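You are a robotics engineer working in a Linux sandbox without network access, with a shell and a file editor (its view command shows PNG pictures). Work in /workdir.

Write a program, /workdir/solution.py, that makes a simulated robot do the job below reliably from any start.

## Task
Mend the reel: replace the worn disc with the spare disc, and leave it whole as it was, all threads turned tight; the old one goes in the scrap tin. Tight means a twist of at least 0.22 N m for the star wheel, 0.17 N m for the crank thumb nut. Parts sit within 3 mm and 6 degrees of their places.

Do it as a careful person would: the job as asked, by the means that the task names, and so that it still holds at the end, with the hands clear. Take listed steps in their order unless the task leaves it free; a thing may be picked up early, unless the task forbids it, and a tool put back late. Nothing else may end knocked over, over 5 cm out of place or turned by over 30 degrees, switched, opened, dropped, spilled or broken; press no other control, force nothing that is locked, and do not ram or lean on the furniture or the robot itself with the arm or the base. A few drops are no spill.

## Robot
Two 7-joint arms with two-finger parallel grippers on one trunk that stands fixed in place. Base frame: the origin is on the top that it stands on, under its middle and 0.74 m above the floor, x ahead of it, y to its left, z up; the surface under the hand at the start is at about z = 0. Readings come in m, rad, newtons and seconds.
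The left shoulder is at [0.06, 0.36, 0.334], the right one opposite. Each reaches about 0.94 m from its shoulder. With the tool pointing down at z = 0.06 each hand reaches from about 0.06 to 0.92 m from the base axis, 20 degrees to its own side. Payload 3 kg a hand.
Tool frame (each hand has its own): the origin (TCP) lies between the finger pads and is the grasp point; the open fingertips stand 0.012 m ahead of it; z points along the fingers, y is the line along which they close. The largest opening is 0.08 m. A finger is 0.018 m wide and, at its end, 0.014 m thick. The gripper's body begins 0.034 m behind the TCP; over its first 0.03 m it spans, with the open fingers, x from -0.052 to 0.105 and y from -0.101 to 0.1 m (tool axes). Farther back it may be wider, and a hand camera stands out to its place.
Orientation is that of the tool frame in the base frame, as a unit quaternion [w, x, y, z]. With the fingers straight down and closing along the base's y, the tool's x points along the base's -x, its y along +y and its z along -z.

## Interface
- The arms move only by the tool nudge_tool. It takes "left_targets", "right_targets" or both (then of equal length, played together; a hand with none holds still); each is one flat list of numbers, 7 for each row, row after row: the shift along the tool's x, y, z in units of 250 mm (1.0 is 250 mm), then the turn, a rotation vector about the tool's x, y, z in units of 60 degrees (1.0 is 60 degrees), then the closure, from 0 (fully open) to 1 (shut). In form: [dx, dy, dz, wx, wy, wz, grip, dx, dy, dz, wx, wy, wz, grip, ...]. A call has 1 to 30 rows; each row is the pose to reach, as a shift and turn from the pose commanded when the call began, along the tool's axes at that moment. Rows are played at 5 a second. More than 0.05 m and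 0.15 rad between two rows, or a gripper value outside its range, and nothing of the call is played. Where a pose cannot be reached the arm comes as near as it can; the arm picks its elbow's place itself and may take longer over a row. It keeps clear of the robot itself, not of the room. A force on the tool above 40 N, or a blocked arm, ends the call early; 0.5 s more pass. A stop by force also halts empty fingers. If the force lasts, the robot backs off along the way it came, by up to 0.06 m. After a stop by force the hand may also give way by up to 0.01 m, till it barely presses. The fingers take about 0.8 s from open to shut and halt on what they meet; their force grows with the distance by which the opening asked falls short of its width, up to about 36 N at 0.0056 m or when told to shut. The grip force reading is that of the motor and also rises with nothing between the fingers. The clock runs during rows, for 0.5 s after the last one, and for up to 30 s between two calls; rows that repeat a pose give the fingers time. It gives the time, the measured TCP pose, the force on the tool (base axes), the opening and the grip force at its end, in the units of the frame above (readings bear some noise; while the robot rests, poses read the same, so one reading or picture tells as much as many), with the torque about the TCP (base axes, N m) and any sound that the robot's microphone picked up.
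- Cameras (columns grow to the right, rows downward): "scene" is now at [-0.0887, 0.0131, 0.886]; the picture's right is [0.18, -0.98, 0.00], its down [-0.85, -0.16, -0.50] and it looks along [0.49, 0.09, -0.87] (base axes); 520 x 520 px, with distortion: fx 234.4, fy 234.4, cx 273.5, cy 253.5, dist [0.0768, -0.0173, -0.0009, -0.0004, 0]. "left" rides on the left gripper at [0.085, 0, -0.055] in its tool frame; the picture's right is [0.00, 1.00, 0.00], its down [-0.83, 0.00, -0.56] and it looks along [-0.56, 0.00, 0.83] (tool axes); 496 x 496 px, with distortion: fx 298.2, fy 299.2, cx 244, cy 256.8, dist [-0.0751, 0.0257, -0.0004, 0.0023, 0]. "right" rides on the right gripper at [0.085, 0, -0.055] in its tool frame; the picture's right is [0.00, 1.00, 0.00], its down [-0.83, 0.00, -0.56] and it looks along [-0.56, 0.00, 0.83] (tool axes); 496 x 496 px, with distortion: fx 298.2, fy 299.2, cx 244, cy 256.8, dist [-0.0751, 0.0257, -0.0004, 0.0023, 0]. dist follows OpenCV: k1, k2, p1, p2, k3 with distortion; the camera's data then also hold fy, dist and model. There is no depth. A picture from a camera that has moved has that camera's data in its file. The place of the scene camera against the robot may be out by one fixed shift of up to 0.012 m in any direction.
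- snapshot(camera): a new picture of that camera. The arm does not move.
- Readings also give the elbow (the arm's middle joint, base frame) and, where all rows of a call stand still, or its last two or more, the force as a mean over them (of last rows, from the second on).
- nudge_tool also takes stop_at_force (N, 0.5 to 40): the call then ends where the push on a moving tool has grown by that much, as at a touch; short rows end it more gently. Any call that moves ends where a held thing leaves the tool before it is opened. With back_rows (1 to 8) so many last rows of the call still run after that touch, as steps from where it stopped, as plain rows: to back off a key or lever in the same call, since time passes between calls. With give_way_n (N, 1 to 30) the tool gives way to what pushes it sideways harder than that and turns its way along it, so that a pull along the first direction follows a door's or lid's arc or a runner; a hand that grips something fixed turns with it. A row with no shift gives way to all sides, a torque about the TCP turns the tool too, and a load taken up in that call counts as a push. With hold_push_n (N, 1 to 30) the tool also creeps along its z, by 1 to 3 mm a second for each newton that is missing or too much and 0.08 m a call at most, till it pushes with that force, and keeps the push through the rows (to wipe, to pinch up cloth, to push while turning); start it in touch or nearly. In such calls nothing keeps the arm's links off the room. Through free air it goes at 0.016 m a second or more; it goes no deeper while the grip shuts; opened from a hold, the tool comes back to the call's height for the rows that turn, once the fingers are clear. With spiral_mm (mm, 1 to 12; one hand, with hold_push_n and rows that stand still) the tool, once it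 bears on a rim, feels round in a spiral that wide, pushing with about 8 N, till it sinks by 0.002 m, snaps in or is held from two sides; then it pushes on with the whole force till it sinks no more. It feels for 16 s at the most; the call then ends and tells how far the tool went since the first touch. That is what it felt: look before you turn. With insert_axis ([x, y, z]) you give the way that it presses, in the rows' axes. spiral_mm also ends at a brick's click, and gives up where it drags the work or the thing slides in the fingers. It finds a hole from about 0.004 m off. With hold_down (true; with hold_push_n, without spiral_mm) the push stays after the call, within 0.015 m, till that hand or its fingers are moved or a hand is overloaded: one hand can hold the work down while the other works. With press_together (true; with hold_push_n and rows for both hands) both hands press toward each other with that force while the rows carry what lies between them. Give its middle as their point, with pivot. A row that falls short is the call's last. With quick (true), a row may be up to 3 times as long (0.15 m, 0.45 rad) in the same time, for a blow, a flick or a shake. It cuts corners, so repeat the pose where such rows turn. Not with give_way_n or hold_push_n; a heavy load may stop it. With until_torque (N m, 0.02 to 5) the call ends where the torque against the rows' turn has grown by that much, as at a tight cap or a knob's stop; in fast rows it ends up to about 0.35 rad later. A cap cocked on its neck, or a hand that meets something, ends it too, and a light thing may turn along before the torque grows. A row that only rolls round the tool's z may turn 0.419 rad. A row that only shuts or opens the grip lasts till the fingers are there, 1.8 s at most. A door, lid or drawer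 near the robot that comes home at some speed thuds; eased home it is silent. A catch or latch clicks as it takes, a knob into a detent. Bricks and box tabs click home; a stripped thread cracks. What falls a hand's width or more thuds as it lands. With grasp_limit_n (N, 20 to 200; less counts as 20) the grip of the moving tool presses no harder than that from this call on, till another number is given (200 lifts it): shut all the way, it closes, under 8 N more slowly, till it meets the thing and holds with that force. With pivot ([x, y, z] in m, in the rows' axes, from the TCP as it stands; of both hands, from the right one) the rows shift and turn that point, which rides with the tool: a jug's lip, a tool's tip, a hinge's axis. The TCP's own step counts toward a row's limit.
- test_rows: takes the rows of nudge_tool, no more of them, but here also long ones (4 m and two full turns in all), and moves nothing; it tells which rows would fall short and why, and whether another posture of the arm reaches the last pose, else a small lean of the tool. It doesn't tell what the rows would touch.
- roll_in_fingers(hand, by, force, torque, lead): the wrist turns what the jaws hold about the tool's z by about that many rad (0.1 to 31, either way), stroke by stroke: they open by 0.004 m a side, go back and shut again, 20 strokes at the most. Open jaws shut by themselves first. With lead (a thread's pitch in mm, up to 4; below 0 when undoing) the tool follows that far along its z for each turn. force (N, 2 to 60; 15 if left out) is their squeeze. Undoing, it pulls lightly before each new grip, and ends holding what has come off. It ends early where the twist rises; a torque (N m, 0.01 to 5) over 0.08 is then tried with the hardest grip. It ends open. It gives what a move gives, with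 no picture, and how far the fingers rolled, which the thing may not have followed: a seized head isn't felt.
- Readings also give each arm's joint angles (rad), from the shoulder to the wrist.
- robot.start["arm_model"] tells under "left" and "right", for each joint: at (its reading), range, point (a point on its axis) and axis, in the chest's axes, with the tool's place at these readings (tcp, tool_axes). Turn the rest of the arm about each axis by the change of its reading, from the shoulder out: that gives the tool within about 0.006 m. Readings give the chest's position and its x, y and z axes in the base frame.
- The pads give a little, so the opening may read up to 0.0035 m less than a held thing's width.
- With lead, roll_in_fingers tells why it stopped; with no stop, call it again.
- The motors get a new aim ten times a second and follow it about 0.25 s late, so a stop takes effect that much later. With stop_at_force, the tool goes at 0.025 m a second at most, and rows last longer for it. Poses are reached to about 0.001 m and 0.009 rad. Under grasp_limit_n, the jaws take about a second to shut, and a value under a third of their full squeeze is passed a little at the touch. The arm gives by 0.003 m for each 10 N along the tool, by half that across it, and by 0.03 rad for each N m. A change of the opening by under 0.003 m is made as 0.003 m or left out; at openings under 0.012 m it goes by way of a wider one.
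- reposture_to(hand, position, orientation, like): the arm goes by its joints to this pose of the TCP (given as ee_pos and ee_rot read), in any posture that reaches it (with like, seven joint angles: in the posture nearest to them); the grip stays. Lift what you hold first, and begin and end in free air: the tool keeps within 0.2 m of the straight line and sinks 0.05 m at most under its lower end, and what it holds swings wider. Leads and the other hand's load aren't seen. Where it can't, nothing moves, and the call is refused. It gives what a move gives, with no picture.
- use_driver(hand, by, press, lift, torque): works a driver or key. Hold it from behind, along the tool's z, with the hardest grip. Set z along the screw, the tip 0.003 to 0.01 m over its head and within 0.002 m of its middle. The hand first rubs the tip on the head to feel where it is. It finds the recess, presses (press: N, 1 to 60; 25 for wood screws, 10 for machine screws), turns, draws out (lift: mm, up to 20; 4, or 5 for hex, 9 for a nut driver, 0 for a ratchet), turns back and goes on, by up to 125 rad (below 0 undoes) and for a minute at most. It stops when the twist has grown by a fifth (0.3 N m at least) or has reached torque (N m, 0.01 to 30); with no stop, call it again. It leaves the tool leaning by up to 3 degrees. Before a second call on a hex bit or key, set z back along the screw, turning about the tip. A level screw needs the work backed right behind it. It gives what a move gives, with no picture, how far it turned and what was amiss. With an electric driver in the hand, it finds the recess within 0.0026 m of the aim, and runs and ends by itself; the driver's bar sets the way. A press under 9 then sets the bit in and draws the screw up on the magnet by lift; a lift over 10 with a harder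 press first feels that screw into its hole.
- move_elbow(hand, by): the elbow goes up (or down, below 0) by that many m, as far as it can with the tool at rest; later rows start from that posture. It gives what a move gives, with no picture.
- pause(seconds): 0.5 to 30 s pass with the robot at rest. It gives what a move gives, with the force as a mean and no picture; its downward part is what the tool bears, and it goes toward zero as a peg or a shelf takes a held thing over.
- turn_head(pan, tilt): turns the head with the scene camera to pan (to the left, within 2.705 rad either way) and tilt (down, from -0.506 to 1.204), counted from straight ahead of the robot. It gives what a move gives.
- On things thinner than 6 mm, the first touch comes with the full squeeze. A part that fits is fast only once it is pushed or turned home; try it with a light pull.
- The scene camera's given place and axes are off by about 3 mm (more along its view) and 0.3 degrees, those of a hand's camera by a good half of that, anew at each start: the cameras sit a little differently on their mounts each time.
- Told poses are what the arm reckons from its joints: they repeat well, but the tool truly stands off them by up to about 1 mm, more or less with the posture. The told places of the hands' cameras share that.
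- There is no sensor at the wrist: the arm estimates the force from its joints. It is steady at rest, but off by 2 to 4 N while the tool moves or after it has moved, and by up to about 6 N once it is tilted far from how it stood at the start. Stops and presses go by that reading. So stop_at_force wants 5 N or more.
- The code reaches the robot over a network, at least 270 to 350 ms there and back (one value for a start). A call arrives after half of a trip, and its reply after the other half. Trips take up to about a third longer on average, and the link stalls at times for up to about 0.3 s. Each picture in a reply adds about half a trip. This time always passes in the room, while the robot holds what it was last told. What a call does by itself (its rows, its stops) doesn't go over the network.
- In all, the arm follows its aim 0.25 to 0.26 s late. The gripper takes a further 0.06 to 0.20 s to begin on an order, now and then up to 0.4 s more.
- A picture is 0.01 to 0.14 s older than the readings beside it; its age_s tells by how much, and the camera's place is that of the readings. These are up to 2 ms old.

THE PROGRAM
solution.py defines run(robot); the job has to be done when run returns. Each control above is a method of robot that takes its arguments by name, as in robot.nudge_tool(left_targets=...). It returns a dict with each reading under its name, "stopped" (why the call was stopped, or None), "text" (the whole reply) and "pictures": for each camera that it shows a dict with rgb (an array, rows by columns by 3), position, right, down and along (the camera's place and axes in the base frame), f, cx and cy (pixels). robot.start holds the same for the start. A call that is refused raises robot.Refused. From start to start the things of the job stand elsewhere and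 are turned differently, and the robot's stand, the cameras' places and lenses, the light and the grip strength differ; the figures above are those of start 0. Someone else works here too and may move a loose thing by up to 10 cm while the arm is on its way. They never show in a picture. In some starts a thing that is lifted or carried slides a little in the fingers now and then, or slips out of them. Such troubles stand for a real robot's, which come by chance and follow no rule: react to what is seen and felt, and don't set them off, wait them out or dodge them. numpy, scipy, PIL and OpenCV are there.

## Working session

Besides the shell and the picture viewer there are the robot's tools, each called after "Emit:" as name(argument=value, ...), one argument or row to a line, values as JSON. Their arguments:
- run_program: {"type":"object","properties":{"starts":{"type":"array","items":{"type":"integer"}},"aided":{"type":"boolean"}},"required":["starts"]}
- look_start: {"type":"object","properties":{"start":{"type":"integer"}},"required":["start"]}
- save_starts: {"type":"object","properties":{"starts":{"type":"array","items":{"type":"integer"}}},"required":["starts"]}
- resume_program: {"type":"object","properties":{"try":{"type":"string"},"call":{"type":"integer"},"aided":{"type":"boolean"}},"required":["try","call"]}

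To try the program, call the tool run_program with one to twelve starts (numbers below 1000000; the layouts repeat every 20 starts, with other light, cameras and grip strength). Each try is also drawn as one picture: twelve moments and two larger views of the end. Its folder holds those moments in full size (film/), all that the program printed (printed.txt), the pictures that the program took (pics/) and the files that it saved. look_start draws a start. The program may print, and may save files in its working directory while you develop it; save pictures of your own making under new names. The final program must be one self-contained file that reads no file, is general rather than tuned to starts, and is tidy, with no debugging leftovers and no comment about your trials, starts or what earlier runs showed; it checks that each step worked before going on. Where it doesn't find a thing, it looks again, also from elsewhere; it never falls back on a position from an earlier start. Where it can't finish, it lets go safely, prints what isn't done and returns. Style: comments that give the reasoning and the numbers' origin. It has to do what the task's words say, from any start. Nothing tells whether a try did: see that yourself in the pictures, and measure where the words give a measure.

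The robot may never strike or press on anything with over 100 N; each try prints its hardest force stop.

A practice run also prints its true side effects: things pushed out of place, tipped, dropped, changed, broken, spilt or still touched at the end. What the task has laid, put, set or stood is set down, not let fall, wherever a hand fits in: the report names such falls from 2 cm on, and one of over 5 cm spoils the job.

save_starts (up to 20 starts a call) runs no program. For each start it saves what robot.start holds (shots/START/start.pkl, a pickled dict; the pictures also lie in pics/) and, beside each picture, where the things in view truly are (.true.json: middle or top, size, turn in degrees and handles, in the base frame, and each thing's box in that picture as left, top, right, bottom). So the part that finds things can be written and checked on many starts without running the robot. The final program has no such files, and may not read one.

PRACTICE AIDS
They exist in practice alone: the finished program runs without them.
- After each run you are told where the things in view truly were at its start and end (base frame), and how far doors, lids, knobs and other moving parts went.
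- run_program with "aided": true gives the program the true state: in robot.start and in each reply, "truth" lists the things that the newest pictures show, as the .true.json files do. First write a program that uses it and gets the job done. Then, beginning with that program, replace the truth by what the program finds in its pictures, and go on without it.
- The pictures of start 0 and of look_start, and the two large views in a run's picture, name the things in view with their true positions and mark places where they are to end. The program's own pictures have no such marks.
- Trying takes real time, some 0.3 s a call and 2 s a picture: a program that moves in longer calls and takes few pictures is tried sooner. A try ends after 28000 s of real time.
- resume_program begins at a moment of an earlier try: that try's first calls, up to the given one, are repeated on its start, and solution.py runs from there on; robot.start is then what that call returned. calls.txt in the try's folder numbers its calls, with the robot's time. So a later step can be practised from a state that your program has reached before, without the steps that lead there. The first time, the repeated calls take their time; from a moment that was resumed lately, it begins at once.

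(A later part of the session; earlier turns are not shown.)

View /workdir/pics/all_scene.png

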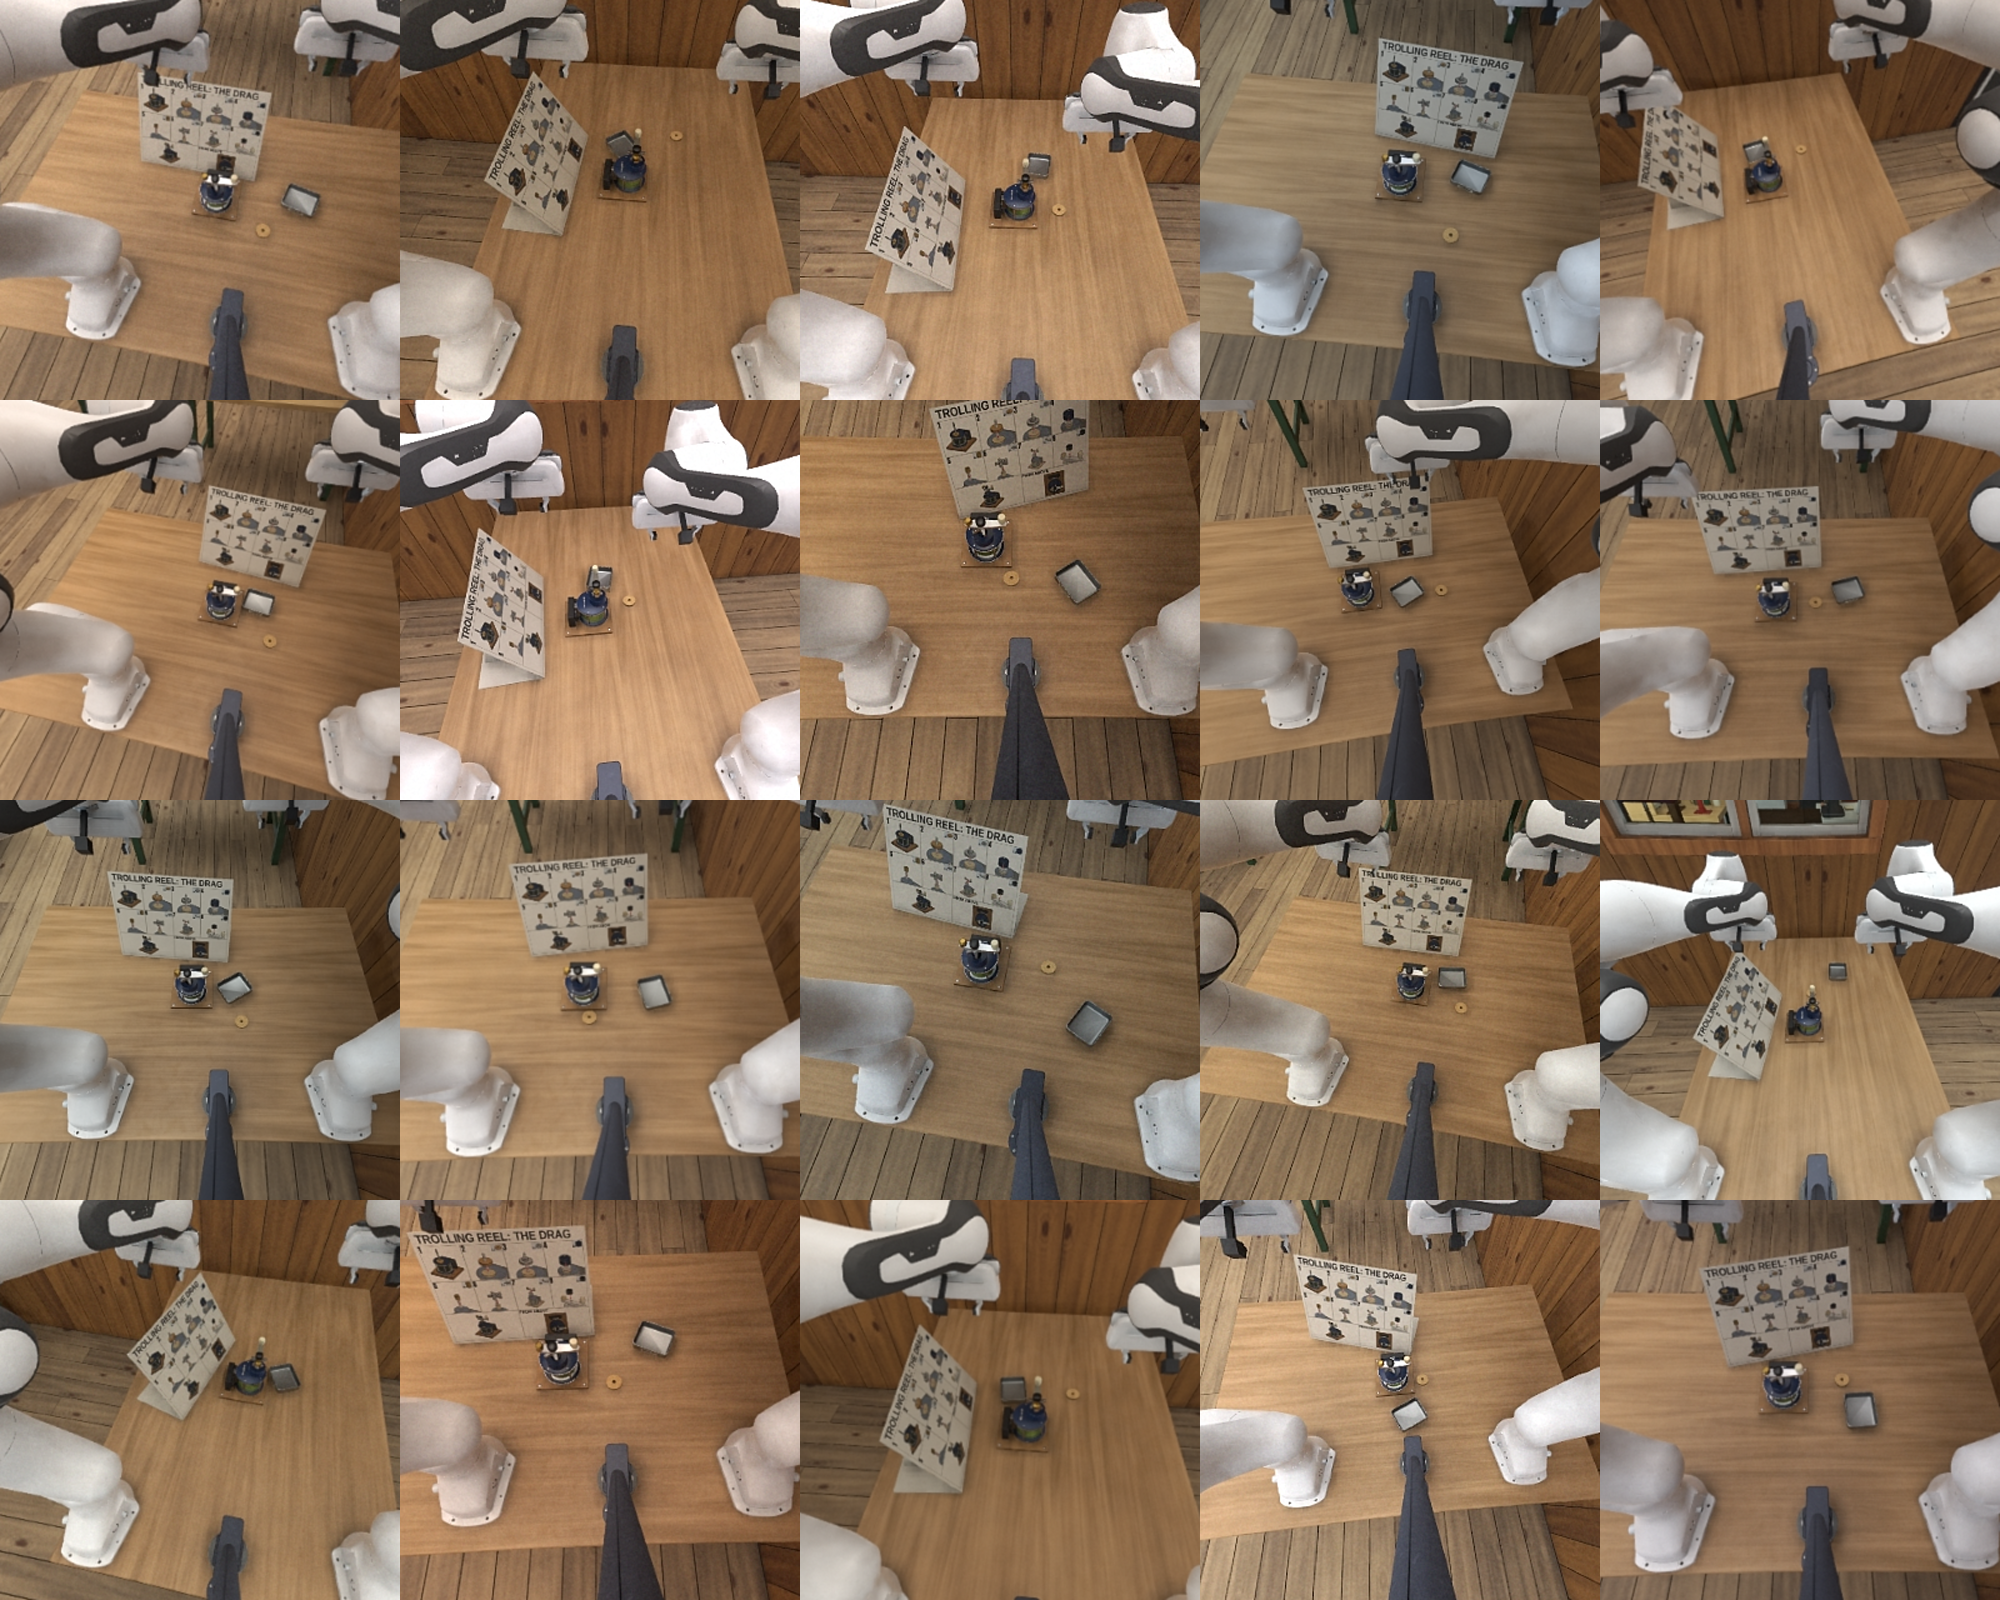

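```bash
cd /workdir; mkdir -p dev; cat > dev/lib0.py <<'E'
import numpy as np, cv2, time
from scipy.spatial.transform import Rotation as Rot, Slerp

def down(yaw):
    """fingers down; yaw 0: camera toward the base"""
    return Rot.from_euler('z', yaw).as_matrix() @ np.diag([-1., 1., -1.])
CAM_P = np.array([0.085, 0, -0.055])
CAM_R = np.array([[0, 1, 0], [-0.8262, 0, -0.5634], [-0.5634, 0, 0.8262]]).T
def look_pose(eye, at, right):
    a = np.array(at, float) - eye; a /= np.linalg.norm(a)
    r = np.array(right, float); r -= a * (r @ a); r /= np.linalg.norm(r)
    C = np.c_[r, np.cross(a, r), a]
    R = C @ CAM_R.T
    return np.array(eye) - R @ CAM_P, Rot.from_matrix(R).as_matrix()

class Arm:
    def __init__(s, robot, side):
        s.r = robot; s.side = side; s.last = robot.start
        s.sync(); s.grip = 1 - min(1, s.last[side + '_opening'] / 0.08)
        if s.grip < 0.01: s.grip = 0
    def meas(s):
        q = s.last[s.side + '_ee_rot']
        return np.array(s.last[s.side + '_ee_pos']), Rot.from_quat([q[1], q[2], q[3], q[0]]).as_matrix()
    def sync(s):
        s.p, s.R = s.meas()
    def g(s, k): return s.last[s.side + '_' + k]
    def rows(s, poses):
        out = []
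        for p, R, g in poses:
            out += list(s.R.T @ (p - s.p) / 0.25) + list(Rot.from_matrix(s.R.T @ R).as_rotvec() / (np.pi / 3)) + [g]
        return [float(v) for v in out]
    def play(s, poses, **kw):
        s.last = s.r.nudge_tool(**{s.side + '_targets': s.rows(poses)}, **kw)
        s.grip = poses[-1][2]
        if s.last['stopped']:
            s.sync()
        else:
            s.p, s.R = poses[-1][0].copy(), poses[-1][1].copy()
        return s.last
    def goto(s, p=None, R=None, grip=None, step=0.04, rstep=0.13, hold=0, **kw):
        p = s.p.copy() if p is None else np.array(p, float); R = s.R.copy() if R is None else R
        grip = s.grip if grip is None else grip
        rv = Rot.from_matrix(s.R.T @ R).as_rotvec()
        n = int(max(1, np.ceil(np.linalg.norm(p - s.p) / step), np.ceil(np.linalg.norm(rv) / rstep)))
        poses = [(s.p + (p - s.p) * i / n, s.R @ Rot.from_rotvec(rv * i / n).as_matrix(), grip) for i in range(1, n + 1)]
        poses += [poses[-1]] * hold
        while poses:
            k = min(30, max(1, int(2.9 / max(1e-6, np.linalg.norm(rv) / n))))
            s.play(poses[:k], **kw); poses = poses[k:]
            if s.last['stopped']: break
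        return s.last
    def show(s, tag=''):
        p, R = s.meas()
        print(tag, 't', s.last['t'], 'p', p.round(4), 'err', ((p - s.p) * 1000).round(1), 'rerr', Rot.from_matrix(R @ s.R.T).as_rotvec().round(3), 'yaw', round(np.degrees(np.arctan2(-R[0,1], R[1,1])),1),
              'F', s.g('force'), 'T', s.g('torque'), 'open', s.g('opening'), 'ff', s.g('finger_force'), 'q7', s.g('joint angles')[-1], 'stop', s.last['stopped'])
E
cat > dev/e1.py <<'E'
def run(robot):
    L = Arm(robot, 'left')
    # leaflet
    for y in (0.30, 0.19, 0.08):
        p, R = look_pose(np.array([0.40, y, 0.31]), [0.53, y, 0.14], [0, 1, 0])
        print(p)
        r = L.goto(p, R); L.show()
        print(list(r['pictures'].keys()))
        r = robot.snapshot(camera='left')
    print(r['text'])
    print(L.last['text'])
    L.goto([0.36, 0.1, 0.33], down(0)); robot.snapshot(camera='left')
    L.goto([0.352, 0.1, 0.23], down(0)); robot.snapshot(camera='left')
    L.goto([0.352, 0.1, 0.23], down(-np.pi/2)); L.show(); robot.snapshot(camera='left')
    L.goto([0.352, 0.1, 0.33], down(0))
    L.goto([0.25, 0.1, 0.30], down(0))
    L.goto([0.25, 0.1, 0.17], down(0)); L.show(); robot.snapshot(camera='left')
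    L.goto([0.25, 0.1, 0.33], down(0))
E
cat dev/lib0.py dev/e1.py > solution.py
```

```text
(no output)
```

Emit:
run_program(
  starts=[0],
  aided=true,
)

```text
start 0: the program ran to its end; ended at 24 s after 17 calls; force stops 0; side effects: none; picture: runs/003_start0/film.png
truly, at the start (base frame, m): spare disc middle [0.291, -0.066, 0.005], turned 71.0 degrees; drag cover middle [0.352, 0.1, 0.115], turned -90.0 degrees; reel crank middle [0.352, 0.087, 0.18], turned -90.0 degrees; star wheel middle [0.352, 0.098, 0.154], turned -90.0 degrees; crank thumb nut middle [0.352, 0.1, 0.177], turned -90.0 degrees; troll scrap top [0.417, -0.176, 0.004], turned -106.0 degrees; leaflet middle [0.576, 0.19, 0.133], turned -92.0 degrees; scrap tin middle [0.417, -0.176, 0.014], turned -106.0 degrees
truly, at the end (base frame, m): spare disc middle [0.291, -0.066, 0.005], turned 71.0 degrees; drag cover middle [0.352, 0.1, 0.115], turned -90.0 degrees; spacer sleeve middle [0.352, 0.1, 0.141], turned -90.0 degrees; reel crank middle [0.352, 0.087, 0.18], turned -90.0 degrees; star wheel middle [0.352, 0.098, 0.154], turned -90.0 degrees; crank thumb nut middle [0.352, 0.1, 0.177], turned -90.0 degrees; troll scrap top [0.417, -0.176, 0.004], turned -106.0 degrees; leaflet middle [0.576, 0.19, 0.133], turned -92.0 degrees; scrap tin middle [0.417, -0.176, 0.014], turned -106.0 degrees
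[0.48786392 0.3        0.25969893]
 t 1.7 p [0.4877 0.2999 0.2601] err [-0.2 -0.1  0.4] rerr [ 0.004  0.    -0.004] yaw -0.2 F [1.3, -1.8, 0.1] T [0.13, 0.02, 0.12] open 0.0799 ff 0.0 q7 0.117 stop None
[]
[0.48786392 0.19       0.25969893]
 t 3.9 p [0.4877 0.1893 0.2599] err [-0.2 -0.7  0.2] rerr [-0.    -0.002 -0.   ] yaw -0.0 F [0.7, 0.1, -1.1] T [-0.13, 0.07, 0.07] open 0.0799 ff 0.1 q7 0.354 stop None
[]
[0.48786392 0.08       0.25969893]
 t 5.9 p [0.4876 0.0798 0.2599] err [-0.3 -0.2  0.2] rerr [ 0.004 -0.002  0.   ] yaw 0.0 F [0.5, -0.7, -0.7] T [-0.13, 0.0, 0.23] open 0.0799 ff 0.0 q7 0.604 stop None
[]
taken
t: 5.9
left_ee_pos: [0.4876, 0.0798, 0.2599]
left_ee_rot: [0.028, 0.0, 1.0, 0.002]
left_force: [0.5, -0.7, -0.7]
left_torque: [-0.13, 0.0, 0.23]
left_opening: 0.0799
left_finger_force: 0.0
left_joint angles: [0.202, -0.042, 0.384, 2.327, -0.024, 0.808, 0.604]
left_elbow: [0.1161, 0.3169, 0.653]
right_ee_pos: [0.5384, -0.1457, 0.4312]
right_ee_rot: [0.001, 0.001, 1.0, 0.0]
right_force: [0.1, -0.5, -0.9]
right_torque: [0.05, -0.02, 0.02]
right_opening: 0.0799
right_finger_force: 0.1
right_joint angles: [0.325, -0.12, 0.091, 1.953, 0.012, 1.307, 0.414]
right_elbow: [0.099, -0.3389, 0.658]
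left joints allow a turn about the tool's z of: [4.189, -1.396]
chest position: [0.0001, -0.0001, 0.334]
chest axes: [[1.0, 0.0, 0.0], [0.0, 1.0, 0.0], [0.0, 0.0, 1.0]]
head pan, tilt: [0.182, 1.049]
 t 14.3 p [0.3521 0.0996 0.2305] err [ 0.1 -0.4  0.5] rerr [-0.     0.    -0.003] yaw -90.2 F [0.0, -1.0, 0.1] T [0.16, -0.1, -0.02] open 0.0799 ff 0.0 q7 -0.909 stop None
 t 21.6 p [0.2492 0.0998 0.1696] err [-0.8 -0.2 -0.4] rerr [-0.     0.004  0.002] yaw 0.1 F [1.7, -2.3, 0.2] T [0.24, 0.06, 0.11] open 0.0799 ff 0.2 q7 0.641 stop None
```

```bash
cd /workdir; ls -R runs/003_start0; cat runs/003_start0/calls.txt | cut -c1-200; cat > dev/mont.py <<'E'
import sys,cv2,numpy as np
def mont(files,out,cols=3,scale=1.0,crop=None,rot=False):
    ims=[]
    for f in files:
        im=cv2.imread(f) if isinstance(f,str) else f
        if crop: im=im[crop[1]:crop[3],crop[0]:crop[2]]
        if rot: im=im[::-1,::-1]
        im=cv2.resize(im,None,fx=scale,fy=scale,interpolation=cv2.INTER_CUBIC)
        if isinstance(f,str): cv2.putText(im,'/'.join(f.split('/')[-3::2]).replace('.png',''),(3,14),0,0.5,(0,255,255),1)
        ims.append(im)
    h=max(i.shape[0] for i in ims); w=max(i.shape[1] for i in ims)
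    ims=[np.pad(i,((0,h-i.shape[0]),(0,w-i.shape[1]),(0,0))) for i in ims]
    while len(ims)%cols: ims.append(np.zeros_like(ims[0]))
    cv2.imwrite(out,np.vstack([np.hstack(ims[i:i+cols]) for i in range(0,len(ims),cols)]))
if __name__=='__main__':
    import argparse
    a=argparse.ArgumentParser(); a.add_argument('files',nargs='+'); a.add_argument('-o',default='/workdir/pics/m.png'); a.add_argument('-c',type=int,default=3); a.add_argument('-s',type=float,default=1); a.add_argument('--crop',type=int,nargs=4); a.add_argument('-r',action='store_true')
    a=a.parse_args(); mont(a.files,a.o,a.c,a.s,a.crop,a.r)
E
ls runs/003_start0/pics/*.png; python3 dev/mont.py $(ls runs/003_start0/pics/*_left.png | sed -n 2,4p) -r -s 1.4 -o pics/m1.png --crop 0 0 496 380;  python3 dev/mont.py $(ls runs/003_start0/pics/*_left.png | sed -n 5,8p) -c 2 -s 1.5 -o pics/m2.png
```

```text
runs/003_start0:
calls.txt
film
film.png
pics
printed.txt
solution.py

runs/003_start0/film:
00_0s.png
01_0s.png
02_6s.png
03_6s.png
04_6s.png
05_14s.png
06_14s.png
07_20s.png
08_20s.png
09_20s.png
10_24s.png
11_24s.png

runs/003_start0/pics:
000_left.json
000_left.png
000_right.json
000_right.png
000_scene.json
000_scene.png
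002_left.json
002_left.png
004_left.json
004_left.png
007_left.json
007_left.png
009_left.json
009_left.png
011_left.json
011_left.png
014_left.json
014_left.png
019_left.json
019_left.png
1 1.7 s nudge_tool
2 2.1 s snapshot
3 3.9 s nudge_tool
4 4.3 s snapshot
5 5.9 s nudge_tool
6 6.3 s snapshot
7 8.2 s nudge_tool
8 8.5 s snapshot
9 10.2 s nudge_tool
10 10.6 s snapshot
11 14.3 s nudge_tool
12 14.7 s snapshot
13 18.4 s nudge_tool
14 19.9 s nudge_tool
15 21.6 s nudge_tool
16 21.9 s snapshot
17 23.8 s nudge_tool
runs/003_start0/pics/000_left.png
runs/003_start0/pics/000_right.png
runs/003_start0/pics/000_scene.png
runs/003_start0/pics/002_left.png
runs/003_start0/pics/004_left.png
runs/003_start0/pics/007_left.png
runs/003_start0/pics/009_left.png
runs/003_start0/pics/011_left.png
runs/003_start0/pics/014_left.png
runs/003_start0/pics/019_left.png
```

View /workdir/pics/m1.png

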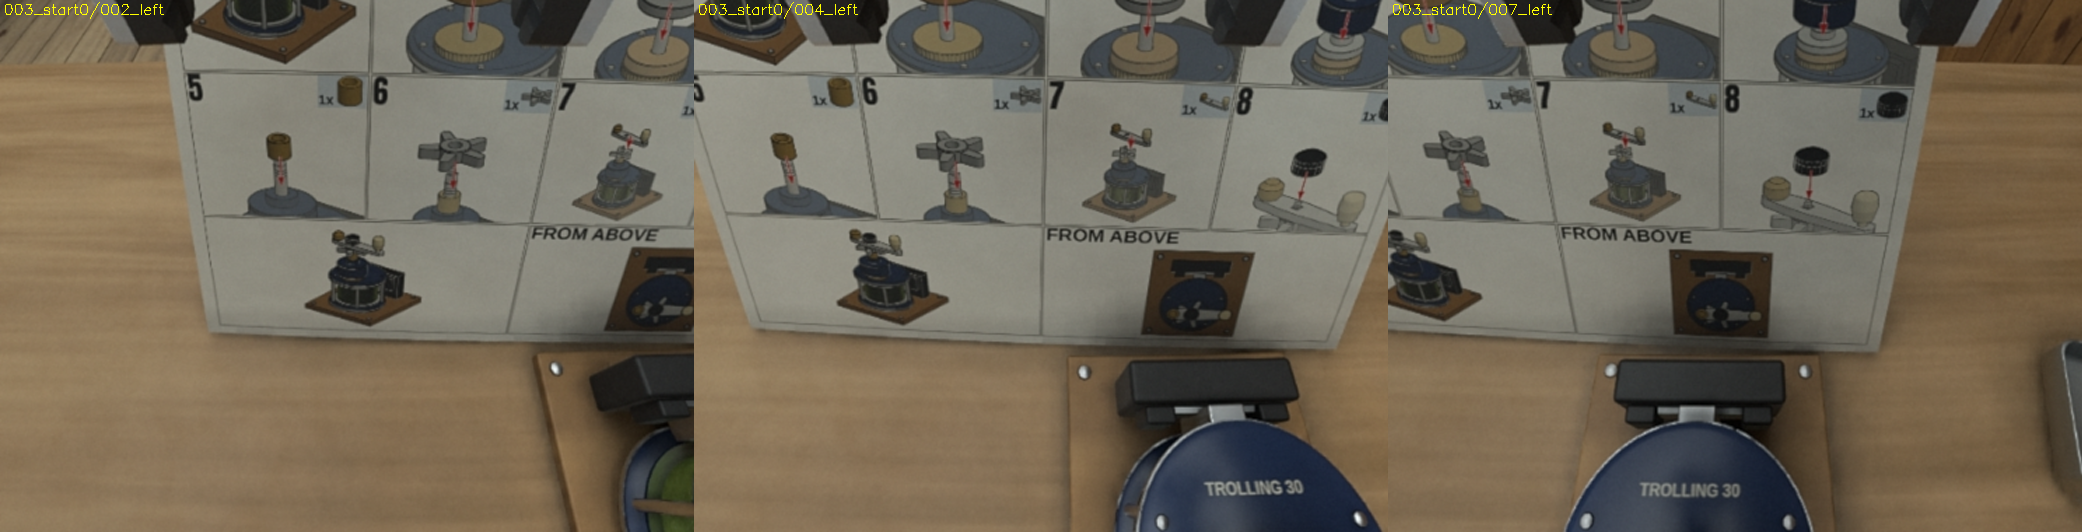

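View /workdir/pics/m2.png

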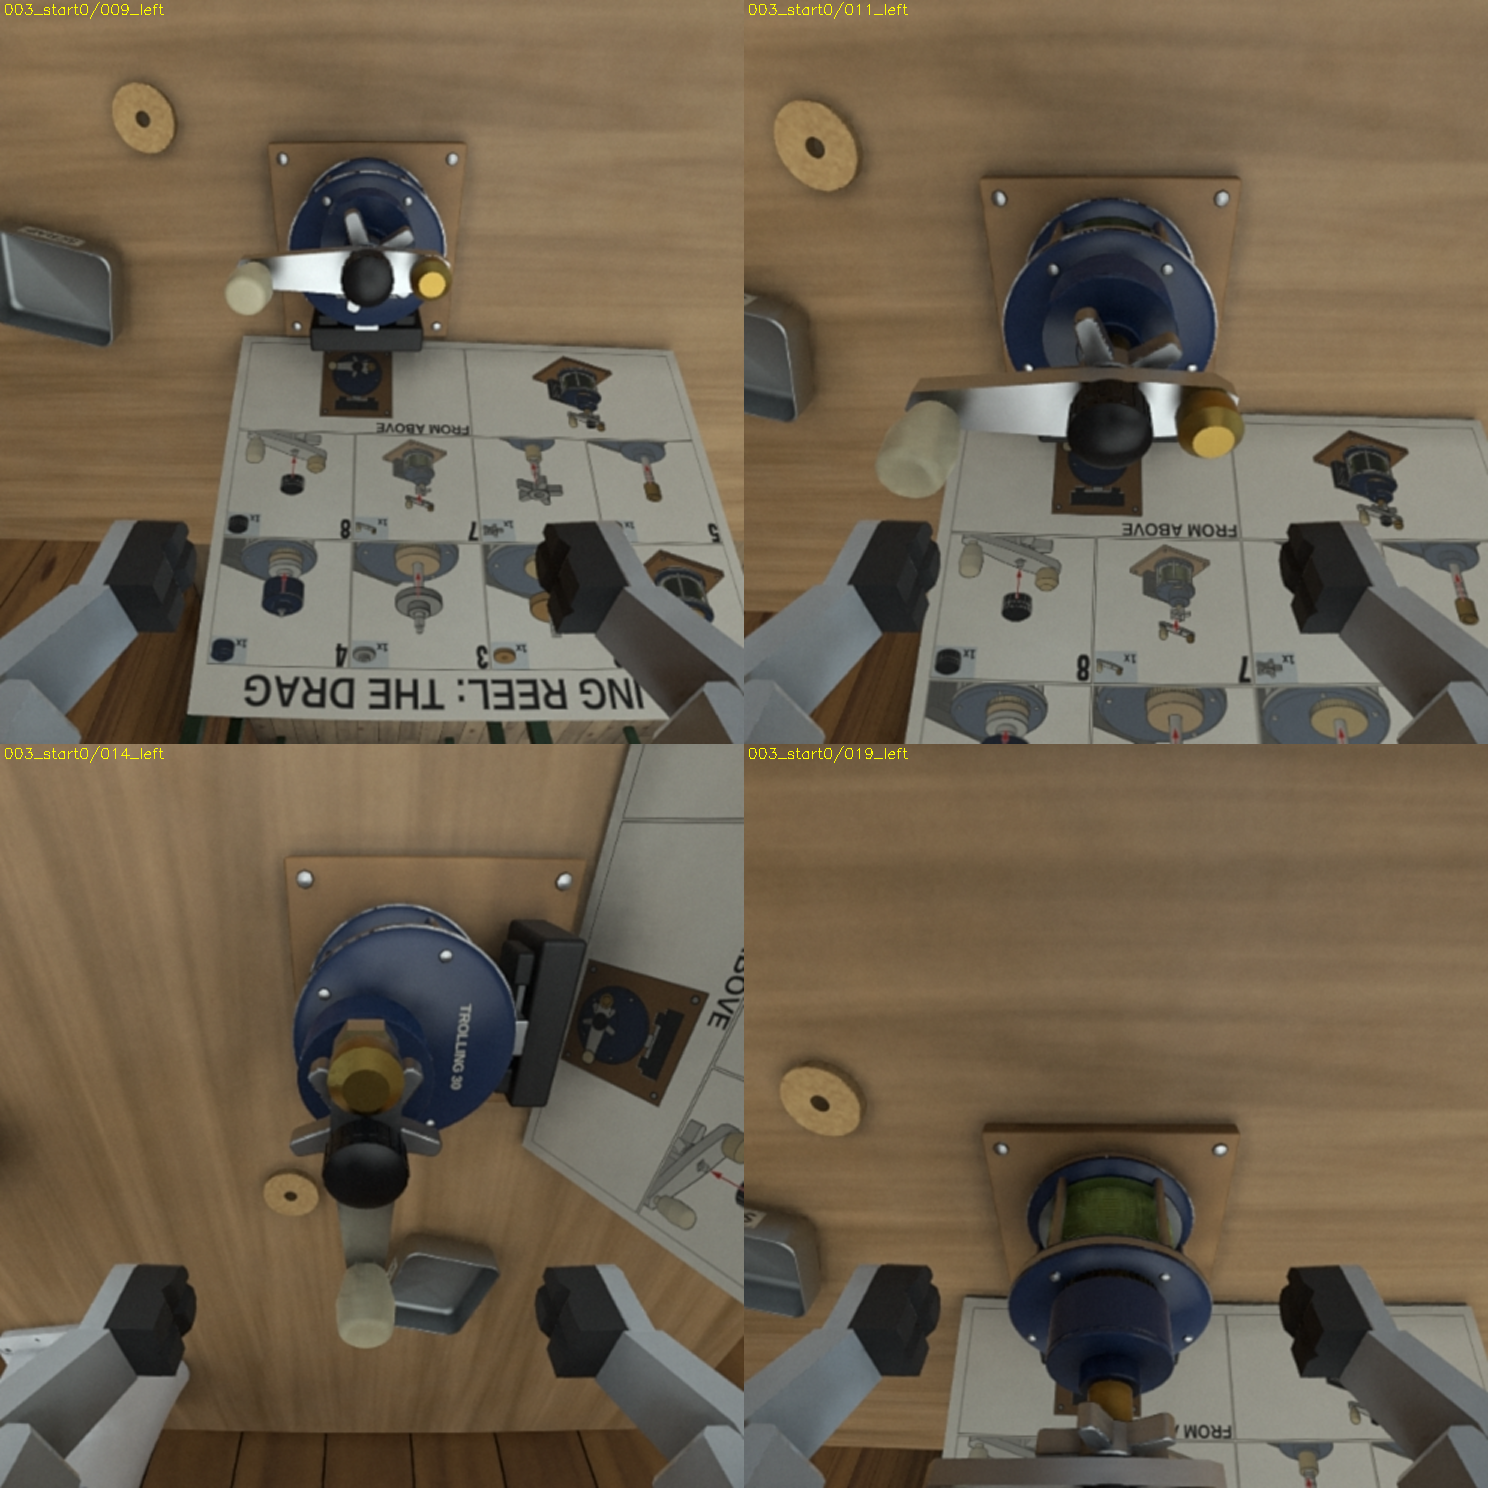

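```bash
cd /workdir; cat > dev/e2.py <<'E'
def run(robot):
    L = Arm(robot, 'left'); Rr = Arm(robot, 'right')
    for y in (0.29, 0.10):
        p, R = look_pose(np.array([0.42, y, 0.36]), [0.56, y, 0.22], [0, 1, 0])
        L.goto(p + [0,0,0.0], R); robot.snapshot(camera='left')
    L.goto([0.30, 0.1, 0.40], down(0))
    p, R = look_pose(np.array([0.225, 0.09, 0.20]), [0.352, 0.09, 0.19], [0, 1, 0])
    print(p)
    print(robot.test_rows(left_targets=L.rows([(p + [0,0,0.1], R, 0), (p, R, 0)]))['text'][:400])
    L.goto(p + [0,0,0.1], R); L.show()
    L.goto(p, R); L.show(); robot.snapshot(camera='left')
    p, R = look_pose(np.array([0.215, 0.09, 0.17]), [0.352, 0.09, 0.17], [0, 1, 0])
    L.goto(p, R); L.show(); robot.snapshot(camera='left')
    L.goto(p + [0,0,0.15], R)
    L.goto([0.352, 0.14, 0.35], down(np.pi/2)); L.show()
    p, R = look_pose(np.array([0.352, -0.07, 0.35]), [0.352, 0.1, 0.35], [-1, 0, 0])
    print(robot.test_rows(right_targets=Rr.rows([(p, R, 0)]))['text'][:400])
    Rr.goto(p + [0,-0.1,0], R); Rr.goto(p, R); Rr.show(); robot.snapshot(camera='right')
    L.goto(grip=1-0.025/0.08, hold=4); L.show(); robot.snapshot(camera='right'); robot.snapshot(camera='left')
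    L.goto(grip=1, hold=4); L.show(); robot.snapshot(camera='right'); robot.snapshot(camera='left')
    L.goto([0.352, 0.17, 0.35], down(0), grip=0); L.show(); robot.snapshot(camera='right')
    print(L.last['truth'] if 'truth' in L.last else None)
E
cat dev/lib0.py dev/e2.py > solution.py
```

```text
(no output)
```

Emit:
run_program(
  starts=[0],
  aided=true,
)

```text
start 0: the program ran to its end; ended at 37 s after 25 calls; force stops 0; side effects: none; picture: runs/004_start0/film.png
truly, at the start (base frame, m): spare disc middle [0.291, -0.066, 0.005], turned 71.0 degrees; drag cover middle [0.352, 0.1, 0.115], turned -90.0 degrees; reel crank middle [0.352, 0.087, 0.18], turned -90.0 degrees; star wheel middle [0.352, 0.098, 0.154], turned -90.0 degrees; crank thumb nut middle [0.352, 0.1, 0.177], turned -90.0 degrees; troll scrap top [0.417, -0.176, 0.004], turned -106.0 degrees; leaflet middle [0.576, 0.19, 0.133], turned -92.0 degrees; scrap tin middle [0.417, -0.176, 0.014], turned -106.0 degrees
truly, at the end (base frame, m): spare disc middle [0.291, -0.066, 0.005], turned 71.0 degrees; drag cover middle [0.352, 0.1, 0.115], turned -90.0 degrees; reel crank middle [0.352, 0.087, 0.18], turned -90.0 degrees; star wheel middle [0.352, 0.098, 0.154], turned -90.0 degrees; crank thumb nut middle [0.352, 0.1, 0.177], turned -90.0 degrees; troll scrap top [0.417, -0.176, 0.004], turned -106.0 degrees; leaflet middle [0.576, 0.19, 0.133], turned -92.0 degrees; scrap tin middle [0.417, -0.176, 0.014], turned -106.0 degrees
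   0.23179278]
every row is in reach
 t 9.2 p [0.3204 0.0899 0.3318] err [-0.7 -0.1  0. ] rerr [-0.002 -0.004 -0.001] yaw -0.0 F [1.6, 1.3, 1.0] T [-0.34, 0.04, 0.02] open 0.0799 ff 0.0 q7 0.986 stop None
 t 10.8 p [0.3204 0.09   0.232 ] err [-0.7  0.   0.2] rerr [-0.003 -0.004 -0.004] yaw -0.2 F [1.3, 0.2, 1.3] T [-0.26, -0.06, 0.03] open 0.0799 ff 0.1 q7 0.826 stop None
 t 12.5 p [0.3083 0.0899 0.2095] err [-0.  -0.1  0.3] rerr [-0.002 -0.002 -0.001] yaw -0.1 F [1.7, 1.3, 1.1] T [-0.19, 0.1, -0.08] open 0.0799 ff 0.2 q7 0.874 stop None
 t 18.6 p [0.3519 0.1396 0.3508] err [-0.1 -0.4  0.8] rerr [-0.001  0.004  0.   ] yaw 90.0 F [-0.1, -0.8, 0.6] T [-0.01, -0.03, 0.1] open 0.0799 ff 0.0 q7 1.529 stop None
every row is in reach
 t 24.9 p [0.3523 0.0222 0.3895] err [ 0.3 -1.1  0.3] rerr [-0.003 -0.002  0.001] yaw 90.0 F [-0.9, 0.0, -0.3] T [0.04, -0.17, -0.15] open 0.0799 ff 0.1 q7 -1.587 stop None
 t 28.0 p [0.3521 0.1399 0.3506] err [ 0.1 -0.1  0.6] rerr [-0.001  0.001 -0.003] yaw 89.8 F [-0.2, -0.8, 0.8] T [-0.01, 0.01, 0.12] open 0.0248 ff 0.2 q7 1.527 stop None
 t 31.4 p [0.352  0.1399 0.3505] err [ 0.  -0.1  0.5] rerr [-0.001  0.001 -0.003] yaw 89.8 F [-0.2, -0.6, 0.7] T [-0.02, 0.0, 0.12] open 0.0 ff 28.7 q7 1.527 stop None
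 t 36.1 p [0.352  0.1705 0.3501] err [0.  0.5 0.1] rerr [-0.006  0.    -0.002] yaw -0.1 F [2.1, -1.6, -1.2] T [0.05, 0.04, 0.07] open 0.0795 ff 0.1 q7 0.124 stop None
[{'name': 'spare disc', 'centre': [0.291, -0.066, 0.005], 'size': [0.046, 0.046, 0.009], 'yaw': 71.0, 'tilt': 0, 'foot_top_z': [0.0, 0.009]}, {'name': 'drag cover', 'centre': [0.352, 0.1, 0.115], 'size': [0.055, 0.054, 0.036], 'yaw': -90.0, 'tilt': 0, 'foot_top_z': [0.097, 0.133]}, {'name': 'reel crank', 'centre': [0.352, 0.087, 0.18], 'size': [0.106, 0.022, 0.038], 'yaw': -90.0, 'tilt': 0, 'foot_top_z': [0.161, 0.199]}, {'name': 'star wheel', 'centre': [0.352, 0.098, 0.154], 'size': [0.051, 0.053, 0.011], 'yaw': -90.0, 'tilt': 0, 'foot_top_z': [0.149, 0.16]}, {'name': 'crank thumb nut', 'centre': [0.352, 0.1, 0.177], 'size': [0.025, 0.025, 0.016], 'yaw': -90.0, 'tilt': 0, 'foot_top_z': [0.169, 0.185]}, {'name': 'troll scrap', 'top': [0.417, -0.176, 0.004], 'size': [0.104, 0.084], 'yaw': -106.0}, {'name': 'leaflet', 'centre': [0.576, 0.19, 0.133], 'size': [0.42, 0.193, 0.265], 'yaw': -92.0, 'tilt': 0, 'foot_top_z': [0.0, 0.265]}, {'name': 'scrap tin', 'centre': [0.417, -0.176, 0.014], 'size': [0.11, 0.09, 0.028], 'yaw': -106.0, 'tilt': 0, 'foot_top_z': [0.0, 0.028]}]
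```

```bash
cd /workdir; ls runs/004_start0/pics/*.png
```

```text
runs/004_start0/pics/000_left.png
runs/004_start0/pics/000_right.png
runs/004_start0/pics/000_scene.png
runs/004_start0/pics/002_left.png
runs/004_start0/pics/004_left.png
runs/004_start0/pics/010_left.png
runs/004_start0/pics/013_left.png
runs/004_start0/pics/021_right.png
runs/004_start0/pics/023_right.png
runs/004_start0/pics/024_left.png
runs/004_start0/pics/027_right.png
runs/004_start0/pics/028_left.png
runs/004_start0/pics/030_right.png
```

```bash
cd /workdir; P=runs/004_start0/pics; python3 dev/mont.py $P/002_left.png $P/004_left.png $P/010_left.png $P/013_left.png -r -c 2 -s 1.8 -o pics/m1.png --crop 0 50 496 450; python3 dev/mont.py $P/021_right.png $P/023_right.png $P/027_right.png $P/030_right.png $P/024_left.png $P/028_left.png -r -c 3 -s 1.2 -o pics/m2.png --crop 0 100 496 496
```

```text
(no output)
```

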